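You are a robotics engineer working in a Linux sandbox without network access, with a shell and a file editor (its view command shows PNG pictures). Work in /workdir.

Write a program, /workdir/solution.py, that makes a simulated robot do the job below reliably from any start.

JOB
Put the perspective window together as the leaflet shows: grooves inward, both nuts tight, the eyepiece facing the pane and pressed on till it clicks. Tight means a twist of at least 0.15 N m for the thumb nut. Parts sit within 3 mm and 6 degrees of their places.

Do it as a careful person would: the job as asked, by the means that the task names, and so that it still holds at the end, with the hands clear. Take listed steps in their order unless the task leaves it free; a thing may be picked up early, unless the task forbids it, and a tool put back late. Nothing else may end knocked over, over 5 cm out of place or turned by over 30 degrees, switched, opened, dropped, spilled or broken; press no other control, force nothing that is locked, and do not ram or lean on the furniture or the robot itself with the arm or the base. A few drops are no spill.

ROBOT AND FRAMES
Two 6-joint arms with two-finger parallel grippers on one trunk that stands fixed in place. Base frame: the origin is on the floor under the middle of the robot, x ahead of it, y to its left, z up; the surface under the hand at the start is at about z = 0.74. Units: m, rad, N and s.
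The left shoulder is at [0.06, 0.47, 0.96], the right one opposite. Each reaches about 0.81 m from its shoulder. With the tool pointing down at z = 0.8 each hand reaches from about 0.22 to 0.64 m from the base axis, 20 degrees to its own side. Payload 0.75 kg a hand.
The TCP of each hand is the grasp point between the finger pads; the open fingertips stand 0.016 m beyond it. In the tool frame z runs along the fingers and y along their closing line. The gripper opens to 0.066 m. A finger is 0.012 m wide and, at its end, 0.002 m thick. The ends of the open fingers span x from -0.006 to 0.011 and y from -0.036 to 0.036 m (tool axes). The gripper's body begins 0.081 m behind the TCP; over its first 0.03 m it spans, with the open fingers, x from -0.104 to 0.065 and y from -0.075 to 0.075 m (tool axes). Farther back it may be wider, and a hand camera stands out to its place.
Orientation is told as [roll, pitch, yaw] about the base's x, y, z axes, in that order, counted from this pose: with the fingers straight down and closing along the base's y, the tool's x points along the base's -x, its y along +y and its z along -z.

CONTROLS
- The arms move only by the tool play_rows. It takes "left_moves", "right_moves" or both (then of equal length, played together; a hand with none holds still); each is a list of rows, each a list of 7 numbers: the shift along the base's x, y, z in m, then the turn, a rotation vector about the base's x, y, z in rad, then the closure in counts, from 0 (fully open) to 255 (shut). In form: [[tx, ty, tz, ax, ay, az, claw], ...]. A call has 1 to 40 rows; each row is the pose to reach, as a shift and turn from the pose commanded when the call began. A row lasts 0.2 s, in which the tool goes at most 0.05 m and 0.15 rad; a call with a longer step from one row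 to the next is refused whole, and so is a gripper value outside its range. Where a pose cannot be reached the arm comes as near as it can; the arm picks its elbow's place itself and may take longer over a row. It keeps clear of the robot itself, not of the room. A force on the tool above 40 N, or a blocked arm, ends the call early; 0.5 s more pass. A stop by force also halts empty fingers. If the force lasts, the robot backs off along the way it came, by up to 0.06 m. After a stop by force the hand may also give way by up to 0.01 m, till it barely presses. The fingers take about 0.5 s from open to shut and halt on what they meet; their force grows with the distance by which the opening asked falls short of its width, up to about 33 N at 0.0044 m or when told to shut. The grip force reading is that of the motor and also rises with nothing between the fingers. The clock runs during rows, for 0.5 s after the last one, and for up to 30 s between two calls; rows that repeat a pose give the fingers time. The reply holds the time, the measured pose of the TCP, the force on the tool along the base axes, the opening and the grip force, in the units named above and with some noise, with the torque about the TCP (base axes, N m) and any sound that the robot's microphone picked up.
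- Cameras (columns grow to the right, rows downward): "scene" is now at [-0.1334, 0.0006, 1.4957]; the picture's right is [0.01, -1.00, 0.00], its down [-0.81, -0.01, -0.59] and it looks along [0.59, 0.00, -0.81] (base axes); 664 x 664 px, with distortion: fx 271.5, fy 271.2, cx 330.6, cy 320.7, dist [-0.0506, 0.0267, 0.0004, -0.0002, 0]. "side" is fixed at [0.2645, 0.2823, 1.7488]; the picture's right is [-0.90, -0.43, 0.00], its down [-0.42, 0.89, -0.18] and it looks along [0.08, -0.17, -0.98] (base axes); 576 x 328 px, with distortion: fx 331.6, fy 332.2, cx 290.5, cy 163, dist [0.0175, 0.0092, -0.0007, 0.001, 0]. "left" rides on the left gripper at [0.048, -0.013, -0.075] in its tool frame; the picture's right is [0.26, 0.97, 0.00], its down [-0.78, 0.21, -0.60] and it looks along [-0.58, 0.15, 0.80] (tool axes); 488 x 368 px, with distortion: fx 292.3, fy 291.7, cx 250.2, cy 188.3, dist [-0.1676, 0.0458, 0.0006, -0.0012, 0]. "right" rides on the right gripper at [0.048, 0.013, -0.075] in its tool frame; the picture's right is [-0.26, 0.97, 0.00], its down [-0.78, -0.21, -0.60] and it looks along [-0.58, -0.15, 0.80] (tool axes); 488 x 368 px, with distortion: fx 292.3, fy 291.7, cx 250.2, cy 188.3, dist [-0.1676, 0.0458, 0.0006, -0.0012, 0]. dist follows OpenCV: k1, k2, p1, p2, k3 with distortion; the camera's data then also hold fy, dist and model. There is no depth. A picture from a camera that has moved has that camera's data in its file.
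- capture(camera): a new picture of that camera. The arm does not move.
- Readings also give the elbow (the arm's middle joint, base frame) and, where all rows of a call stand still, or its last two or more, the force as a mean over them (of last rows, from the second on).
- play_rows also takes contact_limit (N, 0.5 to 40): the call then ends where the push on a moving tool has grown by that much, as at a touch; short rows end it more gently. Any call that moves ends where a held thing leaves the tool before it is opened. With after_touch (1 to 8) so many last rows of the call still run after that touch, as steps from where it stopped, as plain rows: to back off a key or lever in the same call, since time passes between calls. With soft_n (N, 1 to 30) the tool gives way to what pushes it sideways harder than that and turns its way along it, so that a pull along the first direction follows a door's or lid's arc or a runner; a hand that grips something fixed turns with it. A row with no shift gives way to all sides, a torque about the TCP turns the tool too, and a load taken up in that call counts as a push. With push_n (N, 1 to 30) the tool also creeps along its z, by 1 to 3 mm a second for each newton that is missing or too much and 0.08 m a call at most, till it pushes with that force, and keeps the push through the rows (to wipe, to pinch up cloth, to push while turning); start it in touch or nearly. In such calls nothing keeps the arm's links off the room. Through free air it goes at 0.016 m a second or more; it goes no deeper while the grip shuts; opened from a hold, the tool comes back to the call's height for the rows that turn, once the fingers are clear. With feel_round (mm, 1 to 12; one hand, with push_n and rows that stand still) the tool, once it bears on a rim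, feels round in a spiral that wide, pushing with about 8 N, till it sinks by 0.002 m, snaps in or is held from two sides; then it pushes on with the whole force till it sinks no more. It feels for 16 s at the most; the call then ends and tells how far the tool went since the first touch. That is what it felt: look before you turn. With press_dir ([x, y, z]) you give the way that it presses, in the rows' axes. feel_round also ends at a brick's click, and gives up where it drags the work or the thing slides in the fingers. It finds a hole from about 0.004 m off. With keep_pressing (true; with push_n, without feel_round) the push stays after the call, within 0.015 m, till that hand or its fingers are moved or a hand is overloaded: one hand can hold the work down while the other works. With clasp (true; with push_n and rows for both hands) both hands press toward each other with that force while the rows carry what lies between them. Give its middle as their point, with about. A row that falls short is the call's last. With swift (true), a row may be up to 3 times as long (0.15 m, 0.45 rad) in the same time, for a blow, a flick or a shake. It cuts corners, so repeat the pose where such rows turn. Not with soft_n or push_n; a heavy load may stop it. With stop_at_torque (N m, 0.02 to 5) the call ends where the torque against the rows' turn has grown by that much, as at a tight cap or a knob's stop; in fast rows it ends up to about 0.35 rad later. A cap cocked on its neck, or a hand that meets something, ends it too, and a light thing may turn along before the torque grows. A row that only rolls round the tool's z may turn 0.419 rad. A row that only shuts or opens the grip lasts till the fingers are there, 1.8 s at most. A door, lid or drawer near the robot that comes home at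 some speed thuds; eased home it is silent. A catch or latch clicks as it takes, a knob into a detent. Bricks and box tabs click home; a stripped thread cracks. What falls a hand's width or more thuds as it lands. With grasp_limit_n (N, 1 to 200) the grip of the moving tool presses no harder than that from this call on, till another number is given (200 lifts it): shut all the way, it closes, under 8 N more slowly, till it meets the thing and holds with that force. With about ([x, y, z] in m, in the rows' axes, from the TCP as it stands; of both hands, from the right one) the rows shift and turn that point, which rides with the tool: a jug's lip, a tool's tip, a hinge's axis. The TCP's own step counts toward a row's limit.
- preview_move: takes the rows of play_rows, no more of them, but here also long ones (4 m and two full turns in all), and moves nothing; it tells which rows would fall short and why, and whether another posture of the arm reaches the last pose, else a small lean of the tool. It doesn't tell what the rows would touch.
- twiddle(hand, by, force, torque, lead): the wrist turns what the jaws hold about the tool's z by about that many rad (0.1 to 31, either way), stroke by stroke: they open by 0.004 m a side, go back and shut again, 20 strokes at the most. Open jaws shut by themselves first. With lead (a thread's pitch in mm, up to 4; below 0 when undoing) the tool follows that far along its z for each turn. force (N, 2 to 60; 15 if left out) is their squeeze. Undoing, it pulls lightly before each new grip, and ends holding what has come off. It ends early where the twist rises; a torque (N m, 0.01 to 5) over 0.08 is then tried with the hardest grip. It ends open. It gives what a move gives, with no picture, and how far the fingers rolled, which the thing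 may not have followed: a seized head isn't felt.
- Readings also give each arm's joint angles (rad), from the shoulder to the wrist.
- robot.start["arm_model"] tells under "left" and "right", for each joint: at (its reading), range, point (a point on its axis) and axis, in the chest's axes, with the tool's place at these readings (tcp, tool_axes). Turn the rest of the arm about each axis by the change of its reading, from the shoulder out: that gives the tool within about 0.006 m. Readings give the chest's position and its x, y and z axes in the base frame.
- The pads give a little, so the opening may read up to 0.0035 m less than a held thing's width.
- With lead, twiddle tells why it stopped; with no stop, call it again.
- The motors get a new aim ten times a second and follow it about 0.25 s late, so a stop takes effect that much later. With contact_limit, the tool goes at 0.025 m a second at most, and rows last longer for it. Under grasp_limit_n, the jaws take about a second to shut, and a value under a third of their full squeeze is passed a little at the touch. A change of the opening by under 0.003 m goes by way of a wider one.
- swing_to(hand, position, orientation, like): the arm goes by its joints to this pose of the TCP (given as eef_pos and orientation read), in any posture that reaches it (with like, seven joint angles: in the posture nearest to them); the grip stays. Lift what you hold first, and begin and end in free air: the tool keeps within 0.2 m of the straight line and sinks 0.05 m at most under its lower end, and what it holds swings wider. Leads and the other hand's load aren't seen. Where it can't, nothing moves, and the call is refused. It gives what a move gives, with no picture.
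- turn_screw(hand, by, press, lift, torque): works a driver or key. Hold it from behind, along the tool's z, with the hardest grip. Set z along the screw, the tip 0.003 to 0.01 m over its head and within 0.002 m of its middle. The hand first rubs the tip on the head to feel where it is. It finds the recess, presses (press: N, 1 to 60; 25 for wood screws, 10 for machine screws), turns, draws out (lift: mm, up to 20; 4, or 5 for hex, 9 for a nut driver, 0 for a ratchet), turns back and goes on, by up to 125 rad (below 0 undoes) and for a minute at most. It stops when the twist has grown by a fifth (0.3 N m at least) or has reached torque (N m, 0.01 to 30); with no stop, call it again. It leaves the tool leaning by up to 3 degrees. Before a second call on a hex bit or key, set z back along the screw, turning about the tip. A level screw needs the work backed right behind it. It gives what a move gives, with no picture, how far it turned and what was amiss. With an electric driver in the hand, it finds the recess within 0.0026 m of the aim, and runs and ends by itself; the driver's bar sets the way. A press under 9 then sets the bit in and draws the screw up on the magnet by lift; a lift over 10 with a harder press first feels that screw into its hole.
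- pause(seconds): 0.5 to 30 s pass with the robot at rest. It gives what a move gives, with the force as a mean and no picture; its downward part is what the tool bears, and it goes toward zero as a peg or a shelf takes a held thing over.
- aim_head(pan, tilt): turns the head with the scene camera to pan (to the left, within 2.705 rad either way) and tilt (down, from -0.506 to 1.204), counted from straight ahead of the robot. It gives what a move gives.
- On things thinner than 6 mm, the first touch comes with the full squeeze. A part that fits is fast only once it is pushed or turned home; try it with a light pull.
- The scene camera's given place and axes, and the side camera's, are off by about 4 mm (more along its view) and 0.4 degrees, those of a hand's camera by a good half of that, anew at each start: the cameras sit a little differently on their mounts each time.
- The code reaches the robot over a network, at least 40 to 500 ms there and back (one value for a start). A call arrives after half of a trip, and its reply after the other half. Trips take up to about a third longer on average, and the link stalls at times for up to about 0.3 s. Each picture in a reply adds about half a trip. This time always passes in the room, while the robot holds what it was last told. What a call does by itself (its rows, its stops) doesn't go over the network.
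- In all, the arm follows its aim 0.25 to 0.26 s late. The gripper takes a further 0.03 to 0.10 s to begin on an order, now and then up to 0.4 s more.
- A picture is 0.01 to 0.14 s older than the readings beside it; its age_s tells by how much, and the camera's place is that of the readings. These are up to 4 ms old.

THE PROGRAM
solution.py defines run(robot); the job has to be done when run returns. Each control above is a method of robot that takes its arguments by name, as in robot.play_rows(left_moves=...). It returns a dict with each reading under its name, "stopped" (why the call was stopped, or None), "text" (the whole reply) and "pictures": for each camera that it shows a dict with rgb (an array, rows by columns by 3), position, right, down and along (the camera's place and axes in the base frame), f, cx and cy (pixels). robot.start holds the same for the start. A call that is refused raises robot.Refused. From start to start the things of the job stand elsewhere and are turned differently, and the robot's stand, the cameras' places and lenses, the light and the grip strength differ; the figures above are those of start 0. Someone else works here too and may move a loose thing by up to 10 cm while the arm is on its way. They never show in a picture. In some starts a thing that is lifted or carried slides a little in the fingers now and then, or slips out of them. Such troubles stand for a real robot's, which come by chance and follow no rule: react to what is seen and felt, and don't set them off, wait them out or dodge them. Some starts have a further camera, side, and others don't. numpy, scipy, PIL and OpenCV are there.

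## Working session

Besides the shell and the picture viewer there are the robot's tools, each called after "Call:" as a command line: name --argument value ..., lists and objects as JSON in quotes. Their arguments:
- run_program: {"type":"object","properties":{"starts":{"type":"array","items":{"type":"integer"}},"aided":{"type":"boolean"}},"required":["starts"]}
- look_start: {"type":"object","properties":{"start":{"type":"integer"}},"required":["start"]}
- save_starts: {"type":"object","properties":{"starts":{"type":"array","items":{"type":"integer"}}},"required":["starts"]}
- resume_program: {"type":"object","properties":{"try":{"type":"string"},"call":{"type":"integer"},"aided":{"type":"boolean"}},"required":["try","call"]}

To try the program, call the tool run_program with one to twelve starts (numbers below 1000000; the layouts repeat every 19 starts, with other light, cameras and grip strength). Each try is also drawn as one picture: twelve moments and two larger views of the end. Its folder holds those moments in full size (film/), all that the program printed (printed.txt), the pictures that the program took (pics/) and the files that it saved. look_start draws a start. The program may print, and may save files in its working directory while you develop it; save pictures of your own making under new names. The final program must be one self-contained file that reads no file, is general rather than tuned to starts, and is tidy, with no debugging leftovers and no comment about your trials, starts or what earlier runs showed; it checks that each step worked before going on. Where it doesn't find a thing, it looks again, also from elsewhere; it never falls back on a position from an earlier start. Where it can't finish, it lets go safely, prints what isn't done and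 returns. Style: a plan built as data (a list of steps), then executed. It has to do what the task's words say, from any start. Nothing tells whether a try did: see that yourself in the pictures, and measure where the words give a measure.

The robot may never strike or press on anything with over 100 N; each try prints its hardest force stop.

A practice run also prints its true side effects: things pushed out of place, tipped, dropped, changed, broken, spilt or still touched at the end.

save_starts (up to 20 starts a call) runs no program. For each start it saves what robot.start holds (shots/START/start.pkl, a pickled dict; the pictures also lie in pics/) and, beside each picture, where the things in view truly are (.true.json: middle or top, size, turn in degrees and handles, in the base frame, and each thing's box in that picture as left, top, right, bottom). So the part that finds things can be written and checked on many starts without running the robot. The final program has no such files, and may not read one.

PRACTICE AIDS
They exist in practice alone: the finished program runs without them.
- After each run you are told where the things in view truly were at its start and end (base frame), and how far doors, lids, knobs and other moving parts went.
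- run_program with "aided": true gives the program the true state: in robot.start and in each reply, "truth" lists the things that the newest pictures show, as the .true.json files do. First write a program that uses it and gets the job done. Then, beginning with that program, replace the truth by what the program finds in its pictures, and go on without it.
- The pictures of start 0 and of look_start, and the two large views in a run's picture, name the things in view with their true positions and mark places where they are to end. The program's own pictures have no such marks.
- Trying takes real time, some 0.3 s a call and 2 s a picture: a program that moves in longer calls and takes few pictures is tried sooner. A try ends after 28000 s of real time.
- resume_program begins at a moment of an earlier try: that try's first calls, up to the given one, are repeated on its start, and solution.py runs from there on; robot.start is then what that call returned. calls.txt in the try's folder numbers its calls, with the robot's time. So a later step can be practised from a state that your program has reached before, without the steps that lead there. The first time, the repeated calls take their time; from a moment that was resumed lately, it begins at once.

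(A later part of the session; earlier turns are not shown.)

```bash
cd /workdir && cat src/12_layout.py src/08_search.py
```

```text
# ---------------------------------------------------------------- making room and bringing things within reach

BASE_HALF = np.array([0.105, 0.078])
TIP = 0.016 * UP  # the fingertips, in the tool's frame
SQUEEZE = 5.0


def slide(start, ends, shares):
    """Poses of the base (share, end) on its straight way over the table."""
    shares = np.reshape(shares, (-1, 1))
    x, y = (start[i, 3] + shares * (ends[..., i, 3] - start[i, 3]) for i in (0, 1))
    return flat(x, y, TABLE, yaw_of(start) + shares * wrap(yaw_of(ends) - yaw_of(start)))


def base_gaps(bases, points):
    """Distance of each point from the base's outline, for each pose of the base."""
    local = (points[:, :2] - bases[..., None, :2, 3]) @ bases[..., :2, :2]
    return norm((abs(local) - BASE_HALF).clip(0))


def footprint(world, name):
    points = apply(world.where(name), world.things[name].shape.skin(0.02))
    return np.unique(points[:, :2].round(2), axis=0)


def strangers(job):
    """What stands on the table apart from the base."""
    return [t for t in job.world.known() if job.world.root(t.name) != 'base' and t.parent not in SIDES]


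def taking_costs(job, name, side):
    thing = job.world.things[name]
    if thing.parent in SIDES:
        return np.zeros(len(HANDLING[thing.kind].holds))
    return standing_costs(thing.kind, side, job.world.where(name), job.world.obstacles([name]))


def movable(job):
    """The small parts that a hand could take out of the way."""
    return [t for t in strangers(job) if t.kind in PORTABLE and min(taking_costs(job, t.name, side).min() for side in SIDES) < 3]


def work_costs(job, bases):
    """How hard the remaining steps are with the base at each pose."""
    total = np.zeros(len(bases))
    for seat in sorted(set(SEATS) - set(job.fitted), key=lambda seat: SEATS[seat][0] != 'nut'):
        kind, some, options = SEATS[seat][0], total < 6, []
        for side in SIDES:
            taking = np.min([taking_costs(job, name, side) for name in loose_parts(job, kind)], 0)
            taking = np.minimum(taking, 0.5) if kind in PORTABLE else taking
            if kind == 'nut':
                options.append(turning_costs(seat, side, bases[some]) + taking.min())
            elif np.isfinite(taking).any():
                options.append((seating_costs(seat, side, bases[some]) + taking).min((1, 2)))
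        total[some] += np.min(options, 0) if options else np.inf
    return total


def overhang(job, bases):
    return -inset(job.table, apply_each(bases, grid((-1, 2, 2), (-1, 2, 2), (0, 1)) * [*BASE_HALF, 0])).min(-1)


def choose_stand(job):
    """Where the base should stand, or None if it stands well enough."""
    world, now = job.world, job.world.where('base')
    x, y, yaw = grid((0.3, 0.54, 0.02), (-0.2, 0.21, 0.025), (0, 6.2, np.pi / 12)).T
    bases = flat(x, y, TABLE, yaw)
    swing = abs(wrap(yaw - yaw_of(now)))
    costs = 0.7 + 3 * norm(bases[:, :2, 3] - now[:2, 3]) + 0.3 * swing + 0.4 * (swing > 1.3)
    costs += np.where(overhang(job, bases) > 0.012, np.inf, 20 * (overhang(job, bases) + 0.02).clip(0))
    small = movable(job)
    for thing in strangers(job):
        some, points = np.isfinite(costs), footprint(world, thing.name)
        gaps = base_gaps(slide(now, bases[some], np.linspace(0.15, 1, 6)), points).min((0, 2))
        if thing in small:
            costs[some] += 0.5 * (gaps < 0.035)
        else:
            least = min(0.02, base_gaps(now, points).min() - 0.003)
            costs[some] += np.where(gaps < least, np.inf, 20 * (0.04 - gaps).clip(0))
    some = np.isfinite(costs)
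    bases = np.concatenate([[now], bases[some]])
    costs = np.r_[200 * max(overhang(job, now) - 0.018, 0), costs[some]]
    costs += work_costs(job, np.concatenate([[now], pose((0.008, 0, 0)) @ bases[1:]]))
    if not np.isfinite(costs.min()):
        raise Trouble('there is no place for the base from which the parts are within reach')
    print('stand', costs[0], costs.min(), bases[costs.argmin()][:2, 3] * 1000, np.degrees(yaw_of(bases[costs.argmin()])))  # dev
    return bases[costs.argmin()] if costs.argmin() else None


@dataclass
class Pinch:
    """How the shut fingers of one hand bear on an edge of the base."""
    side: str
    line: np.ndarray  # a frame on the base, whose y axis runs out through both fingertips
    reach: float  # where on that axis the edge is
    swivel: float
    lean: float

    def tools(self, bases, gap):
        tools = bases @ self.line @ pose((0, self.reach + np.sign(self.reach) * gap, 0.011))
        tools[..., :3, :3] = tool_axes(bearing(tools[..., :3, 3] - SHOULDER[self.side]) + self.swivel, self.lean)
        return tools @ pose(-TIP)


def choose_pinch(job, goal):
    """How two hands can slide the base toward a goal: the pose reached and the two pinches."""
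    world, now, options = job.world, job.world.where('base'), []
    others = world.obstacles(['base'] + [t.name for t in movable(job)])

    def cost(pinch, way):
        tools = pinch.tools(way, 0.01)
        gap = hand_gaps(raised(tools, 0.01), 0, [(shape, raised(m, 0.01)) for shape, m in others]).min()
        if gap < 0.003 or hand_gaps(raised(tools[:1], 0.01), 0, [(SHAPES['base'], raised(now, 0.01))]) < -0.003:
            return np.inf
        return reach_costs(pinch.side, tools, (0, 0.05)).max() + abs(pinch.lean - 0.35) + 0.3 * abs(pinch.swivel) + 40 * max(0.01 - gap, 0)

    for share, k, offset in itertools.product((1, 0.8, 0.6, 0.45, 0.3), range(4), (0, 0.55, -0.55)):
        way, line = slide(now, goal, np.linspace(0, share, 5))[:, 0], turned(4)[k] @ pose((offset * BASE_HALF[k % 2], 0, 0))
        slant = 1 - (way @ line)[:, 1, 1].min()
        total = 3 * (1 - share) + slant + 0.4 * abs(offset)
        if slant < 0.7 and total < min([option[0] for option in options], default=np.inf):
            pinches = [min((Pinch(side, line, sign * BASE_HALF[1 - k % 2], swivel, lean) for swivel in (0, 0.6, -0.6)
                            for lean in (0.15, 0.35, 0.55, 0.75)), key=lambda pinch: cost(pinch, way))
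                       for side, sign in zip(SIDES, (1, -1))]
            left, right = (solve(pinch.side, pinch.tools(way[::2], 0)) for pinch in pinches)
            if all(world.clearance('left', a, 0, obstacles=(), other=[b]) > -0.005 for a, b in zip(left, right)):
                options.append((total + sum(cost(pinch, way) for pinch in pinches), way[-1], pinches))
    if not np.isfinite(min([option[0] for option in options], default=np.inf)):
        raise Trouble('the hands cannot get at the base to move it')
    return min(options, key=lambda option: option[0])[1:]


def slide_base(job, end, pinches):
    """Pinches the base between the shut fingers of both hands and slides it over the table."""
    world, line, forces = job.world, pinches[0].line, dict.fromkeys(SIDES, FREE)

    def both(legs):
        """Leads both hands through legs of (pose of the base, gap, squeeze, rows)."""
        moves = {}
        for p in pinches:
            arm = job.arms[p.side]
            own = [(p.tools(m, gap), -np.sign(p.reach) * squeeze * (m @ line)[:3, 1], rows) for m, gap, squeeze, rows in legs]
            aims = arm.lead(own, TIP, forces[p.side])
            moves[p.side + '_moves'], forces[p.side] = arm.rows(aims + aims[-1:]), own[-1][1]
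        if job.call('play_rows', **moves)['stopped']:
            raise Trouble('the hands were stopped at the base')

    def felt():
        """Where the base is by the fingertips, and by how much they are too close for holding it."""
        left, right = (apply(job.arms[side].tool, TIP) for side in SIDES)
        middle = flat(*(left + right)[:2] / 2, TABLE, bearing(left - right) - np.pi / 2)
        return middle @ inv(line), 2 * pinches[0].reach - norm(left - right)

    for p in pinches:
        job.arms[p.side].travel(raised(p.tools(world.where('base'), 0.012), 0.05))
    if not [side for side in SIDES if 'base' in job.look(side)] and 'base' not in job.look('scene'):
        raise Trouble('the base is not recognised from above')
    now = world.where('base')
    for p in pinches:
        job.arms[p.side].grip(255)
        job.arms[p.side].glide(raised(p.tools(now, 0.01), 0.003))
        job.arms[p.side].settle(p.tools(now, 0.01), 0.003, tries=2)
        if job.arms[p.side].tool[2, 3] > p.tools(now, 0.01)[2, 3] + 0.007:
            raise Trouble('the fingers do not get down beside the base')
    world.loosen('base', (0.008, 0.008, 0, 0, 0, 0.08))
    both([(now, 0.002, 0, 4), (now, 0, SQUEEZE, 8)])
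    for _ in range(4):
        now, short = felt()
        miss = between(now, end)
        print('   felt', now[:2, 3] * 1000, round(np.degrees(yaw_of(now))), miss[[0, 1, 5]] * 1000, round(short * 1000, 1), np.array([apply(a.tool, TIP)[2] for a in job.arms.values()]) * 1000, job.reply['left_force'], job.reply['right_force'])  # dev
        far = norm(miss[:2]) + 0.1 * abs(miss[5])
        if far < 0.007 or short > 0.012:
            break
        # The base trails behind the hands, so they aim a little beyond.
        shares = np.arange(0.007, far + 0.014, 0.007)[:20] / far
        both([(m, 0, SQUEEZE, 1) for m in slide(now, end, shares)[:, 0]])
    now = felt()[0]
    world.put('base', None, now, (0.008, 0.008, 0.0002, 0.002, 0.002, 0.08))
    both([(now, 0, 0, 6), (now, 0.012, 0, 3), (raised(now, 0.05), 0.015, 0, 5)])
    for side in SIDES:
        job.park(side)
    if 'base' not in job.look('scene', overview=True) or world.missing():
        job.survey()


def free_spots(job, name, bases, avoid=()):
    """Spots on the table that are clear of everything but a part itself, and the room round each."""
    spots = grid((0.2, 0.62, 0.025), (-0.5, 0.51, 0.025), (TABLE, 1))
    others = np.vstack([*avoid, *(footprint(job.world, t.name) for t in strangers(job) if t.name != name)])
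    room = np.minimum(cdist(spots[:, :2], others).min(1), base_gaps(bases, spots).min(0))
    free = (room > 0.05) & (inset(job.table, spots) > 0.035)
    return spots[free], room[free]


def move_part(job, name, seats, bases, avoid=()):
    """Sets a small part down where it is out of the way of the base and easy to take to one of the seats."""
    world, kind = job.world, job.world.things[name].kind
    spots, room = free_spots(job, name, bases, avoid)
    places = flat(spots[:, :1], spots[:, 1:2], TABLE, np.arange(0, 6.2, np.pi / 4))
    base = 0.5 * norm(spots - world.where(name)[:3, 3]) + 8 * (0.09 - room).clip(0)
    taking = {side: taking_costs(job, name, side) for side in SIDES}
    later = {side: np.min([seating_costs(seat, side, bases[-1]).min(0) for seat in seats], 0) for side in SIDES}
    reach = {side: 0.5 * reach_costs(side, places[:, :, None] @ HANDLING[kind].holds, (0, hover_height(kind))) for side in SIDES}
    onward = np.min([reach[side] + np.minimum(later[side], 1.5 + later[side].min()) for side in SIDES], (0, 3)).clip(0, 6)
    costs = np.array([reach[side] + 2 * taking[side] + (base[:, None] + onward)[..., None] for side in SIDES])
    obstacles = world.obstacles([name])
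    for k in np.argsort(costs, None)[:300]:
        s, spot, turn, hold = np.unravel_index(k, costs.shape)
        tool = places[spot, turn] @ HANDLING[kind].holds[hold]
        if np.isfinite(costs.flat[k]) and hand_gaps(tool[None], HANDLING[kind].gape, obstacles)[0] > -0.001:
            print('move', name, SIDES[s], places[spot, turn][:2, 3] * 1000, costs.flat[k], onward[spot, turn])  # dev
            pick(job, name, SIDES[s], HANDLING[kind].holds[hold])
            return set_down(job, name, places[spot, turn])
    raise Trouble('there is no way to move the %s' % name)


def examine(job, name):
    """A close look at a part from the nearer hand; what only seemed to be that part is dismissed."""
    world, thing = job.world, job.world.things[name]
    for side in sorted(SIDES, key=lambda side: norm(world.where(name)[:3, 3] - SHOULDER[side])):
        job.park(MATE[side])
        seen = job.inspect(side, name, side, (0, 0, HANDLING[thing.kind].height), closely=True)
        if name in seen or thing.parent in seen:
            return
    if thing.vague:
        job.dismissed.append(apply(world.where(name), thing.core))
    world.lose(name)
    raise Trouble('the %s is not recognised from close by' % name)


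def stand_base(job):
    """Brings the base to where the hands can do the remaining steps."""
    world = job.world
    for _ in range(8):
        goal = choose_stand(job)
        if goal is None:
            return
        end, pinches = choose_pinch(job, goal)
        way = slide(world.where('base'), goal, np.linspace(0, 1, 10))[:, 0]
        tips = np.concatenate([p.tools(slide(way[0], end, np.linspace(0, 1, 8))[:, 0], gap) for p in pinches for gap in (0, 0.02)])
        for thing in movable(job):
            m = world.where(thing.name)
            if base_gaps(way[1:], m[None, :3, 3]).min() < 0.04 or hand_gaps(raised(tips, 0.03), 0, [(thing.shape, raised(m, 0.03))]).min() < 0.015:
                examine(job, thing.name)
                seats = [seat for seat in SEATS if SEATS[seat][0] == thing.kind and seat not in job.fitted]
                move_part(job, thing.name, seats, way, apply_each(tips, np.outer((0.016, -0.04), UP))[..., :2])
        for side in SIDES:
            job.park(side)
        slide_base(job, end, pinches)
    raise Trouble('the base does not get to where it is needed')


# ---------------------------------------------------------------- finding things by their colours

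# Log red and blue against green, and log brightness, all counted from the table's.
PALETTE = {'table': [(0, 0, 0.15), (0, 0, -0.15), (0.04, 0, -0.35), (0.08, -0.02, -0.55)],
           'pale': [(0.25, -0.16, 0), (0.36, -0.2, 0.2), (0.4, -0.27, -0.05), (0.45, -0.35, -0.35),
                    (0.47, -0.52, -0.55), (0.55, -0.6, -0.9)],
           'red': [(0.52, -0.2, -0.1), (0.58, -0.25, -0.35), (0.66, -0.3, -0.65), (0.75, -0.35, -1.0)],
           'brass': [(0.13, -0.15, 0.45), (0.12, -0.35, 0.55), (0.27, -0.6, 0.3), (0.28, -0.65, -0.2), (0.38, -0.9, 0),
                     (0.45, -1.1, -0.5), (0.5, -1.0, -0.9)],
           'dark': [(0.2, 0.05, -0.85), (0.35, 0.08, -1.1), (0.3, 0.08, -1.5), (0.5, 0.05, -1.6)],
           'glass': [(0.1, 0.1, -0.05), (0.17, 0.1, -0.35), (0.28, 0.05, -0.3)],
           'white': [(0.16, 0.1, 0.7), (0.18, 0.08, 0.4)]}
MATERIAL = {'base': 'red', 'rail': 'red', 'nut': 'brass', 'eyepiece': 'dark', 'pane': 'glass'}
REGION = ((0.12, 0.9), (-0.75, 0.75))


def inset(outline, points):
    """How far points lie inside an outline of half planes."""
    return -(points[..., :2] @ outline[:, :2].T + outline[:, 2]).max(-1)


class Chart:
    """A picture sorted into materials. What is accounted for gets covered up."""

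    def __init__(self, view, eye):
        self.view, self.back = view, inv(eye)
        logs = np.log(cv2.GaussianBlur(view.rgb.astype(np.float32), (0, 0), 0.6) + 8)
        tones = np.dstack([logs[..., 0] - logs[..., 1], logs[..., 2] - logs[..., 1], logs.mean(2)])
        self.open = np.pad(np.ones(np.subtract(tones.shape[:2], 2), np.uint8), 1)
        at = self.at(grid((0.3, 0.7, 0.006), (-0.55, 0.55, 0.006), (TABLE, 1)))
        samples = tones[at][self.open[at] > 0]
        samples = samples[(samples[:, 0] < -0.06) & (samples[:, 2] > 4)]
        self.reliable = len(samples) > 100
        scale = np.float32([1 / 0.055, 1 / 0.1, 1 / 0.25])
        tones = (tones - (np.median(samples, 0) if self.reliable else 0)) * scale
        apart = [np.min([cv2.transform((tones - np.float32(shade) * scale) ** 2, np.ones((1, 3))) for shade in shades], 0)
                 for shades in PALETTE.values()]
        nearest = np.argmin(apart + [np.full_like(apart[0], 12)], 0)
        self.shows = {material: nearest == k for k, material in enumerate(PALETTE)}
        top = cv2.findNonZero(cv2.morphologyEx(self.shows['table'].astype(np.uint8), cv2.MORPH_OPEN, np.ones((7, 7))))
        if top is not None:
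            self.open *= cv2.fillConvexPoly(np.zeros_like(self.open), cv2.convexHull(top), 1)

    def at(self, points):
        uv = np.clip(self.view.pixels(apply(self.back, points)) + 0.5, 0, self.view.size - 1).astype(int)
        return uv[..., 1], uv[..., 0]

    def cover(self, points, margin):
        """Covers the convex hull of some points."""
        points = apply(self.back, points)
        points = points[points[:, 2] > 0.005]
        if len(points) > 2:
            hull = cv2.convexHull(np.clip(self.view.pixels(points), -3000, 3000).round().astype(np.int32))
            cv2.fillConvexPoly(self.open, hull, 0)
            cv2.polylines(self.open, [hull], True, 0, 1 + int(2 * margin * self.view.focal[0] / points[:, 2].mean()))

    def patch(self, material, within=None):
        """The convex hull of the largest patch of a material, as if it lay in the table's plane."""
        points = grid((*REGION[0], 0.004), (*REGION[1], 0.004), (TABLE, 1))
        shown = self.shows[material][self.at(points)] & (within is None or inset(within, points) > 0.02)
        shown = shown.reshape(len(set(points[:, 1])), -1).astype(np.uint8)
        count, patches, stats, _ = cv2.connectedComponentsWithStats(cv2.morphologyEx(shown, cv2.MORPH_OPEN, np.ones((3, 3))))
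        if count < 2:
            raise Trouble('nothing %s is in sight' % material)
        return ConvexHull(points[patches.ravel() == 1 + stats[1:, cv2.CC_STAT_AREA].argmax(), :2])

    def leaflet(self, table):
        """The leaflet stands on the long near side of the white patch."""
        hull = self.patch('white', table)
        corners = hull.points[hull.vertices]
        sides = np.roll(corners, -1, 0) - corners
        along = sides[np.argmax(-sides[:, 1] - 2 * abs(sides[:, 0]))]
        local = corners @ spin(2, bearing(along))[:2, :2]
        foot = local[local[:, 1] < local[:, 1].min() + 0.03]
        return flat(0, 0, TABLE, bearing(along)) @ pose(((foot[:, 0].min() + foot[:, 0].max()) / 2, foot[:, 1].min(), 0))

    def bare(self, points):
        """Of the points in plain sight, the share that shows the bare table."""
        at = self.at(points)
        return np.sum(self.open[at] * self.shows['table'][at]) / max(self.open[at].sum(), len(points) / 2)

    def gain(self, things):
        right = np.any([self.shows[MATERIAL.get(t.kind, 'pale')] for t in things], 0)
        return np.select([right, self.shows['table']], [1, -1], -0.2).astype(np.float32) * self.open

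    def search(self, group, table):
        """Poses on the table in which a group of (thing, pose) shows its colours, with their scores, the best first."""
        probes = [(self.gain([t for t, _ in group]), apply(group[0][1], group[0][0].core))]
        probes += [(self.gain([t]), apply(m, t.core[:40])) for t, m in group[1:]]
        core = probes[0][1]
        size = norm(core[:, :2]).max()
        ring = Shape.spokes(2, 16) * (size + 0.006 + core[:, 2].max() / 2) + core.mean(0)

        def score(poses):
            fill = np.hstack([gain[self.at(apply_each(poses, points))] for gain, points in probes]).mean(1)
            around = self.at(apply_each(poses, ring))
            return fill - np.mean(probes[0][0][around] > 0, 1) - np.clip(0.5 - self.shows['table'][around].mean(1), 0, 1)

        step, swing = (0.004, 1.57) if size < SMALL else (0.009, 0.2)
        places = grid((*REGION[0], step), (*REGION[1], step), (TABLE, 1))
        places = places[inset(table, places) > -0.012]
        near = sum(np.sum(gain[self.at(places[:, None] + points[:10] * (0.5, 0.5, 1))] > 0, 1) for gain, points in probes)
        places = places[np.argsort(-near)[:300]]
        poses = flat(places[:, :1], places[:, 1:2], TABLE, np.arange(0, 6.25, swing)).reshape(-1, 4, 4)
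        scores, found = score(poses), []
        x, y, yaw = grid(*[(-1, 1.1, 1 / 3)] * 3).T
        while len(found) < 4 and scores.max() > max([0.1] + [s - 0.3 for _, s in found]):
            best = poses[scores.argmax()]
            scores[(norm(poses[:, :2, 3] - best[:2, 3]) < 0.02 + size / 3) & (size * abs(wrap(yaw_of(poses) - yaw_of(best))) < 0.06)] = -1
            fine = score(best @ flat(x * step, y * step, 0, yaw * min(swing, 0.2)))
            top = fine > fine.max() - 0.03
            found.append((best @ flat(x[top].mean() * step, y[top].mean() * step, 0, yaw[top].mean() * min(swing, 0.2)), fine.max()))
        return found
```

Call:
run_program --starts '[108,109,110,111]' --aided true

```text
start 108: the program ran to its end; ended at 2366 s after 963 calls; force stops 0; side effects: none; picture: runs/035_start108/film.png
truly, at the start (base frame, m): window base middle [0.515, -0.078, 0.751], turned -90.0 degrees; grooved upright middle [0.552, 0.35, 0.825], turned -170.0 degrees; grooved upright middle [0.561, 0.296, 0.825], turned -170.0 degrees; grid pane middle [0.5, -0.296, 0.805], turned -85.0 degrees; top rail middle [0.332, -0.262, 0.759], turned -97.0 degrees; sight post middle [0.381, 0.149, 0.769], turned -14.0 degrees; thumb nut middle [0.441, 0.173, 0.747], turned -57.0 degrees; thumb nut middle [0.52, 0.146, 0.747], turned -81.0 degrees; eyepiece middle [0.31, 0.202, 0.76], turned 23.0 degrees; rail rest middle [0.332, -0.262, 0.747], turned -97.0 degrees; pane holder middle [0.5, -0.296, 0.753], turned -85.0 degrees; upright holder middle [0.561, 0.296, 0.751], turned -80.0 degrees
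truly, at the end (base frame, m): window base middle [0.362, 0.014, 0.751], turned -99.0 degrees; grooved upright middle [0.398, -0.069, 0.825], turned 79.0 degrees; grooved upright middle [0.42, 0.082, 0.825], turned -101.0 degrees; grid pane middle [0.41, 0.007, 0.821], turned 82.0 degrees; top rail middle [0.41, 0.007, 0.887], turned 82.0 degrees; sight post middle [0.31, 0.022, 0.777], turned -99.0 degrees; thumb nut middle [0.421, 0.085, 0.899], turned -127.0 degrees; thumb nut middle [0.398, -0.072, 0.899], turned -172.0 degrees; eyepiece middle [0.31, 0.022, 0.816], turned -98.0 degrees; rail rest middle [0.332, -0.262, 0.747], turned -97.0 degrees; pane holder middle [0.5, -0.296, 0.753], turned -85.0 degrees; upright holder middle [0.56, 0.297, 0.751], turned -80.0 degrees
lay the rail over the studs: the rail rest is not where it was
lay the rail over the studs: the rail does not enter
lay the rail over the studs: the rail does not enter
start the second nut: the nut 2 is not where it was
The perspective window is done 12 t 2365.8

start 109: the program ran to its end; ended at 1321 s after 584 calls; force stops 0; side effects: none; picture: runs/035_start109/film.png
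truly, at the start (base frame, m): window base middle [0.466, -0.087, 0.751], turned 68.0 degrees; grooved upright middle [0.512, 0.353, 0.825], turned -155.0 degrees; grooved upright middle [0.536, 0.303, 0.825], turned -155.0 degrees; grid pane middle [0.463, -0.387, 0.805], turned -98.0 degrees; top rail middle [0.343, -0.384, 0.759], turned -63.0 degrees; sight post middle [0.46, 0.143, 0.769], turned -1.0 degrees; thumb nut middle [0.354, 0.133, 0.747], turned 145.0 degrees; thumb nut middle [0.502, 0.16, 0.747], turned -121.0 degrees; eyepiece middle [0.269, -0.096, 0.76], turned -126.0 degrees; pane holder middle [0.463, -0.387, 0.753], turned -98.0 degrees; rail rest middle [0.343, -0.384, 0.747], turned -63.0 degrees; upright holder middle [0.536, 0.303, 0.751], turned -65.0 degrees
truly, at the end (base frame, m): window base middle [0.439, -0.019, 0.751], turned 66.0 degrees; grooved upright middle [0.364, -0.068, 0.825], turned 63.0 degrees; grooved upright middle [0.427, 0.07, 0.825], turned -114.0 degrees; grid pane middle [0.395, 0.001, 0.821], turned -115.0 degrees; top rail middle [0.395, 0.001, 0.887], turned -114.0 degrees; sight post middle [0.46, 0.143, 0.769], turned -1.0 degrees; thumb nut middle [0.019, 0.18, 0.053], turned 26.0 degrees; thumb nut middle [0.362, -0.071, 0.899], turned 134.0 degrees; eyepiece middle [0.603, -0.291, 0.76], turned -179.0 degrees; rail rest middle [0.343, -0.384, 0.747], turned -63.0 degrees; pane holder middle [0.462, -0.387, 0.753], turned -98.0 degrees; upright holder middle [0.533, 0.304, 0.751], turned -65.0 degrees
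set the base within reach: the base is not where it was
start the second nut: the nut 1 is not where it was
start the second nut: cannot find the nut 1
start the second nut: cannot find the nut 1
start the second nut: cannot find the nut 1
not done 8 t 1316.5

start 110: the program ran to its end; ended at 1475 s after 604 calls; force stops 0; side effects: none; picture: runs/035_start110/film.png
truly, at the start (base frame, m): window base middle [0.485, -0.068, 0.751], turned 36.0 degrees; grooved upright middle [0.417, 0.356, 0.825], turned 171.0 degrees; grooved upright middle [0.408, 0.301, 0.825], turned 171.0 degrees; grid pane middle [0.471, -0.338, 0.805], turned -56.0 degrees; top rail middle [0.344, -0.301, 0.759], turned -89.0 degrees; sight post middle [0.293, 0.262, 0.769], turned -50.0 degrees; thumb nut middle [0.511, 0.464, 0.747], turned 104.0 degrees; thumb nut middle [0.325, 0.114, 0.747], turned -117.0 degrees; eyepiece middle [0.292, -0.116, 0.76], turned 173.0 degrees; upright holder middle [0.408, 0.301, 0.751], turned -99.0 degrees; rail rest middle [0.344, -0.301, 0.747], turned -89.0 degrees; pane holder middle [0.471, -0.338, 0.753], turned -56.0 degrees; leaflet middle [0.778, 0.034, 0.873], turned -100.0 degrees
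truly, at the end (base frame, m): window base middle [0.396, 0.005, 0.751], turned 32.0 degrees; grooved upright middle [0.306, 0.006, 0.825], turned 30.0 degrees; grooved upright middle [0.435, 0.086, 0.825], turned -151.0 degrees; grid pane middle [0.37, 0.046, 0.821], turned -148.0 degrees; top rail middle [0.371, 0.046, 0.887], turned 32.0 degrees; sight post middle [0.423, -0.039, 0.777], turned -148.0 degrees; thumb nut middle [0.438, 0.088, 0.899], turned 11.0 degrees; thumb nut middle [0.304, 0.004, 0.899], turned -167.0 degrees; eyepiece middle [0.423, -0.039, 0.816], turned -148.0 degrees; rail rest middle [0.344, -0.301, 0.747], turned -89.0 degrees; upright holder middle [0.407, 0.302, 0.751], turned -99.0 degrees; pane holder middle [0.47, -0.339, 0.753], turned -56.0 degrees
tighten the first nut: the fingers did not close on the nut 1
The perspective window is done 12 t 1474.7

start 111: the program ran to its end; ended at 1494 s after 562 calls; force stops 0; side effects: none; picture: runs/035_start111/film.png
truly, at the start (base frame, m): window base middle [0.466, 0.118, 0.751], turned -97.0 degrees; grooved upright middle [0.388, 0.39, 0.825], turned -154.0 degrees; grooved upright middle [0.413, 0.341, 0.825], turned -154.0 degrees; grid pane middle [0.47, -0.224, 0.805], turned -93.0 degrees; top rail middle [0.338, -0.262, 0.759], turned -103.0 degrees; sight post middle [0.294, 0.015, 0.769], turned 97.0 degrees; thumb nut middle [0.225, -0.078, 0.747], turned 64.0 degrees; thumb nut middle [0.256, 0.108, 0.747], turned -130.0 degrees; eyepiece middle [0.338, 0.002, 0.76], turned -149.0 degrees; upright holder middle [0.413, 0.341, 0.751], turned -64.0 degrees; rail rest middle [0.338, -0.262, 0.747], turned -103.0 degrees; pane holder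 middle [0.47, -0.224, 0.753], turned -93.0 degrees
truly, at the end (base frame, m): window base middle [0.385, 0.023, 0.751], turned -103.0 degrees; grooved upright middle [0.414, -0.062, 0.826], turned 74.0 degrees; grooved upright middle [0.449, 0.085, 0.826], turned -106.0 degrees; grid pane middle [0.432, 0.012, 0.822], turned 77.0 degrees; top rail middle [0.432, 0.012, 0.887], turned 77.0 degrees; sight post middle [0.334, 0.035, 0.777], turned -14.0 degrees; thumb nut middle [0.413, -0.065, 0.899], turned 82.0 degrees; thumb nut middle [0.45, 0.088, 0.899], turned 157.0 degrees; eyepiece middle [0.334, 0.035, 0.816], turned -103.0 degrees; upright holder middle [0.412, 0.342, 0.751], turned -64.0 degrees; rail rest middle [0.338, -0.262, 0.747], turned -103.0 degrees; pane holder middle [0.469, -0.224, 0.753], turned -93.0 degrees
start the second nut: the nut 2 has slipped out of the fingers
start the second nut: the nut 2 is not where it was
The perspective window is done 12 t 1494.0
```

```bash
cd /workdir && cut -c1-200 runs/035_start109/debug.txt | tail -n 60; cat dev/see.py | head -40
```

```text
   sits pane:- base:0.67/0 [0. 0. 0. 0. 0. 0.] [ 0.6  0.6  3.  20.  20.  30. ]
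   sits pane:0.72/0 base:0.67/1 [-0.1 -0.1  1.6 -0.4  0.5  6.3] [0.2 0.2 0.4 2.9 2.5 2.7]
** slide the pane down the grooves True base [439. -19.] 66 est [-3.8  1.3 -5.8] pane [0.4 0.3 0. ] 180 real 550 cpu 113
== checkpoint 5 call 201 t 491.6
carry rail right 0.08 [ 0.1  0.  -1. ]
   MOVED rail [-6.1  0.8 -0.7  6.7 30.1 -3.3] 0.52 0.77
rail:0.75/5 base:0.83/0 [ 4.2 -0.9 28.6] [-14.1 -17.    0.1] [0.3 0.2 0.2 9.2 2.1 1.5]
   MOVED rail [  2.9  -0.4  -1.  -33.8   5.2  -1.9] 0.81 0.91
rail:0.64/2 base:0.83/0 [ 1.3 -0.6 25.4] [-40.7  -7.7   2. ] [0.3 0.2 0.3 9.4 2.5 1.5]
rail:0.66/1 base:0.83/0 [-0.4 -0.4 23.2] [-7.   9.1 -0.3] [0.3 0.2 0.2 7.1 2.4 1.5]
     at [ 0.   0.1 17.9] [2.1 1.3 0.6] 
rail:0.71/1 base:0.83/0 [ 0.2 -0.  17.7] [-2.8  2.1  0.5] [0.3 0.2 0.2 7.9 2.5 1.8]
   ends [ 0.2  0.  17.6  0.2 -0.1 17.9]
     at [ 0.1 -0.1  0.3] [-0.1 -3.  -0.9] 
     at [-0.1 -0.2  0.2] [0. 0. 0.] 
     at [-0.6  0.   0.2] [2.1 6.  0.2] 
   sits rail:0.70/0 base:0.85/0 [-0.   0.   0.3  4.4 -1.7  4.3] [ 0.6  0.2  0.7 13.8  5.4  2.3]
** lay the rail over the studs True base [439. -19.] 66 est [-3.7  1.6 -8.8] rail [0.4 0.3 0. ] 180 real 641 cpu 130
== checkpoint 6 call 242 t 577.9
carry nut 2 left 0.44 [ 0.4  0.3 -0.9]
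   MOVED eyepiece [ -1.1   4.7  -0.   -0.1   0.  145.7] 0.56 0.72
nut 2:0.94/0 base:0.66/1 [-0.4  0.1 15.9] [-1.2  1.6  2.4] [ 0.4  0.4  0.3  5.7  6.  24.6]
     at [-0.7 -0.7  5.8] [-4.5  5.3  2.9] 
   sits nut 2:0.82/0 base:0.65/1 [  0.2   0.    0.4 -11.7   3.9  -0. ] [ 0.3  0.6  0.5 11.9 14.1 30. ]
** start the first nut True base [439. -19.] 66 est [ -4.1   3.  -11.5] first nut [0.2 1.2 6. ] 98 real 715 cpu 142
== checkpoint 7 call 268 t 641.6
     stroke 0.15 [ 0.4 -0.5 -4.2] 2.727949328642855 [-0.04, 0.18, 0.1] [0.9, 1.4, 14.0] 
     stroke 0.15 [-0.1 -0.2 -2. ] 2.7202668401100145 [0.09, -0.17, 0.14] [-2.9, -5.0, 8.6] 
     stroke 0.15 [ 0.1 -0.3 -2.7] 2.722110535944249 [0.07, -0.04, 0.13] [-2.7, -3.8, 8.7] 
     stroke 0.15 [ 0.2 -0.1 -1.1] 2.722493030293121 [-0.16, 0.15, 0.1] [3.6, 5.1, 13.0] 
     stroke 0.15 [ 0.1 -0.2 -0.7] 2.723040592401194 [0.16, -0.08, 0.13] [-0.7, -0.8, 9.3] 
     stroke 0.15 [ 0.  -0.3 -1.6] 2.7225994028415506 [0.11, -0.01, 0.12] [-0.3, -1.3, 9.6] 
     stroke 0.15 [-0.5 -0.8 -4.1] 2.723944827396693 [0.06, -0.09, 0.14] [0.3, -0.2, 9.0] 
   [829.4] play_rows {'stop_at_torque': 0.15} stopped: stopped in row 3 (right hand): the torque grew by the amount asked; the commanded pose is now the measured one | 
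     stroke 0.15 [ 0.7 -0.1 -0.7] -2.573695802138194 [0.1, -0.04, -0.12] [-3.1, -3.1, 0.3] 
   [850.4] play_rows {'stop_at_torque': 0.27} stopped: stopped in row 5 (right hand): the torque grew by the amount asked; the commanded pose is now the measured one | 
     stroke 0.27 [ 0.9  0.5 -2.1] -2.5510358665654445 [-0.22, 0.21, -0.06] [4.4, 5.9, 4.5] 
   sits nut 2:0.79/2 base:0.66/0 [-0.2  0.6  0.3 -8.4 10.4  0. ] [ 0.6  0.3  0.3 12.3 10.6 30. ]
** tighten the first nut True base [439. -19.] 66 est [-4.1  0.6 -8.7] first nut [0.2 1.2 0. ] 67 real 1066 cpu 147
== checkpoint 8 call 340 t 855.4
carry nut 1 left 0.04 [ 0.  0. -1.]
nut 1:0.91/0 base:0.96/0 [-4.5  0.6 13.8] [ 2.3 20.   1.5] [ 0.3  0.2  0.2  6.5  9.6 71.6]
nut 1:0.90/0 base:0.95/0 [-5.   1.  13.7] [ 2.8 19.6 -1.6] [ 0.3  0.2  0.2  6.2  9.4 71.6]
nut 1:0.90/0 base:0.95/0 [-5.   0.4 11.4] [ 3.  15.2  1.1] [ 0.3  0.2  0.2  5.9  9.6 71.7]
     at [-2.9  0.3 11.6] [-1.9  7.9  1.7] 
     at [-1.7  0.9  9.1] [-1.1 -4.4 -4.3] 
     at [-3.  1.  9.] [4.1 5.  6.2] 
   sits nut 1:- base:0.94/0 [0. 0. 0. 0. 0. 0.] [ 0.6  0.6  3.  20.  20.  30. ]
start the second nut: the nut 1 is not where it was
** start the second nut False base [439. -19.] 66 est [-4.3  0.9 -8.9] first nut [0.2 1.2 0. ] 68 real 1215 cpu 160
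== checkpoint 8 call 390 t 964.2
start the second nut: cannot find the nut 1
** start the second nut False base [439. -19.] 66 est [ -4.2   2.3 -14.9] first nut [0.2 1.2 0. ] 68 real 1386 cpu 190
== checkpoint 8 call 453 t 1087.5
start the second nut: cannot find the nut 1
** start the second nut False base [439. -19.] 66 est [ -4.1   2.6 -14.8] first nut [0.2 1.2 0. ] 68 real 1536 cpu 214
== checkpoint 8 call 517 t 1199.8
start the second nut: cannot find the nut 1
** start the second nut False base [439. -19.] 66 est [ -4.1   2.7 -15. ] first nut [0.2 1.2 0. ] 68 real 1706 cpu 238
not done 8 t 1316.5
import pickle,sys
from solution import *
from builtins import print
from dev.off import tile,ortho
def loadlog(run): return pickle.load(open(f'/workdir/runs/{run}/log.pkl','rb'))
def view(e):
    p=dict(e['pic']); p['rgb']=cv2.imdecode(p['rgb'],1); return View(e['cam'],p)
def overlay(e,names=None,sc=2,crop=None,rot=False,dots=True,pad=25):
    v=view(e); im=cv2.resize(v.rgb[...,::-1],None,fx=sc,fy=sc,interpolation=cv2.INTER_CUBIC).copy(); box=None
    for n,f in e['res'].items():
        if names and n not in names: continue
        P,_=v.outline(SHAPES[n.rstrip(' 12')],f['pose'],()); U=(v.pixels(apply(f['pose'],P))+.5)*sc-.5
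        if n==crop and len(U): box=(U.min(0)-pad*sc).clip(0).astype(int),(U.max(0)+pad*sc).astype(int)
        for u in U[::2] if dots else (): cv2.circle(im,(int(round(u[0]*8)),int(round(u[1]*8))),6,(255,0,255) if f['fit']>.45 else (0,0,255),-1,cv2.LINE_AA,3)
    if box is not None: im=im[box[0][1]:box[1][1],box[0][0]:box[1][0]]
    return np.ascontiguousarray(im[::-1,::-1]) if rot else im
if __name__=='__main__':
    L=loadlog(sys.argv[1])
    if len(sys.argv)==2:
        for i,e in enumerate(L): print(i,e['t'],e['cam'],' '.join(f"{n}:{f['fit']:.2f}/{f['surprise']:.0f}" for n,f in e['res'].items() if f['count']>25))
    else:
        ims=[overlay(L[int(i)],sc=float(sys.argv[3]),rot=L[int(i)]['cam'] in SIDES) for i in sys.argv[4:]]
        for im,i in zip(ims,sys.argv[4:]): cv2.putText(im,f"{i} {L[int(i)]['cam']} {L[int(i)]['t']}",(3,14),0,.5,(0,255,255),1)
        tile(ims,int(sys.argv[2]))
```

```bash
cd /workdir && grep -n -v '^==' runs/035_start108/debug.txt | cut -c1-180 | sed -n '1,400p' | awk '/pane True/{f=1} f' | head -130
```

```text
(no output)
```

```bash
cd /workdir && sed -n '340,392p' runs/035_start109/calls.txt | cut -c1-220; cat dev/aid.py | head -0; grep -n "dev$" src/*.py | wc -l; ls runs/035_start109; python dev/see.py 035_start109 | awk '$2>850 && $2<975'
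```

```text
340 856.6 s capture
341 863.6 s play_rows
342 866.0 s play_rows
343 866.2 s capture
344 872.9 s play_rows
345 873.0 s capture
346 875.3 s play_rows
347 877.8 s play_rows
348 880.2 s play_rows
349 882.6 s play_rows
350 885.1 s play_rows
351 887.6 s play_rows
352 889.0 s play_rows
353 891.1 s play_rows
354 891.3 s capture
355 897.6 s play_rows
356 897.8 s capture
357 903.8 s play_rows
358 903.9 s capture
359 906.4 s play_rows
360 908.8 s play_rows
361 911.3 s play_rows
362 913.7 s play_rows
363 916.2 s play_rows
364 918.7 s play_rows
365 918.8 s capture
366 919.5 s capture
367 922.6 s play_rows
368 925.2 s play_rows
369 927.7 s play_rows
370 930.1 s play_rows
371 932.5 s play_rows
372 932.7 s capture
373 933.5 s capture
374 936.6 s play_rows
375 939.1 s play_rows
376 941.6 s play_rows
377 944.0 s play_rows
378 946.5 s play_rows
379 946.6 s capture
380 947.4 s capture
381 950.2 s play_rows
382 951.8 s play_rows
383 953.5 s play_rows
384 954.9 s play_rows
385 957.6 s play_rows
386 957.7 s capture
387 961.5 s play_rows
388 964.2 s play_rows
389 964.4 s capture
390 965.1 s capture
391 966.1 s swing_to
392 966.9 s swing_to
11
calls.pkl
calls.txt
ck_135_4.pkl
ck_14_1.pkl
ck_201_5.pkl
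ck_242_6.pkl
ck_268_7.pkl
ck_2_0.pkl
ck_340_8.pkl
ck_34_1.pkl
ck_390_8.pkl
ck_453_8.pkl
ck_517_8.pkl
ck_54_2.pkl
ck_91_3.pkl
debug.txt
film
film.png
log.pkl
pics
printed.txt
solution.py
87 855.4 left base:0.66/0 rail rest:0.69/0 pane holder:0.84/0 eyepiece:0.70/0 upright 1:0.66/2 upright 2:0.86/1 rail:0.52/8 pane:0.50/4 nut 2:0.79/2
88 866.0 left base:0.51/0 nut 1:0.93/0 pane:0.58/11 upright 2:0.77/1
89 872.9 left nut 1:0.87/1 upright holder:0.92/1
90 891.1 left nut 1:0.87/0
91 897.6 left base:0.61/1 upright holder:0.71/0 upright 1:0.85/1 upright 2:0.84/2 rail:0.61/4 nut 1:0.65/0
92 903.8 right base:0.93/3 upright holder:0.94/4 upright 1:0.74/3 upright 2:0.58/1 rail:0.80/0 pane:0.55/5 nut 2:0.84/1 nut 1:0.93/0
93 918.7 left base:0.63/0 upright holder:0.78/0 upright 1:0.92/1 upright 2:0.60/1 rail:0.76/0 nut 1:0.70/0
94 918.7 right base:0.96/0 upright holder:0.94/1 upright 1:0.79/0 upright 2:0.60/0 rail:0.73/0 pane:0.55/1 nut 2:0.82/0 nut 1:0.91/0
95 932.5 left base:0.63/0 upright holder:0.79/0 upright 1:0.90/1 upright 2:0.60/1 rail:0.76/0 nut 1:0.63/0
96 932.5 right base:0.95/0 upright holder:0.93/1 upright 1:0.77/0 upright 2:0.59/0 rail:0.73/0 pane:0.56/0 nut 2:0.83/0 nut 1:0.90/0
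97 946.5 left base:0.66/1 upright holder:0.84/0 upright 1:0.90/0 upright 2:0.61/1 rail:0.81/1 nut 1:0.70/0
98 946.5 right base:0.95/0 upright holder:0.94/0 upright 1:0.79/0 upright 2:0.60/0 rail:0.73/0 pane:0.56/0 nut 2:0.83/0 nut 1:0.90/0
99 957.6 right base:0.94/0 upright holder:0.93/0 upright 1:0.83/0 upright 2:0.58/1 rail:0.80/2 pane:0.53/0 nut 1:0.12/2 nut 2:0.80/0
100 964.2 right base:0.80/0 upright 1:0.82/5 pane:0.79/7 rail:0.86/1 nut 1:0.12/2 upright 2:0.25/3
101 970.8 scene base:0.85/0 rail rest:0.75/0 upright holder:0.95/0 pane holder:0.91/0 eyepiece:0.64/1 upright 1:0.65/0 upright 2:0.66/1 rail:0.62/0 pane:0.40/2 nut 2:0.63/0
102 970.8 left upright holder:0.91/0
```

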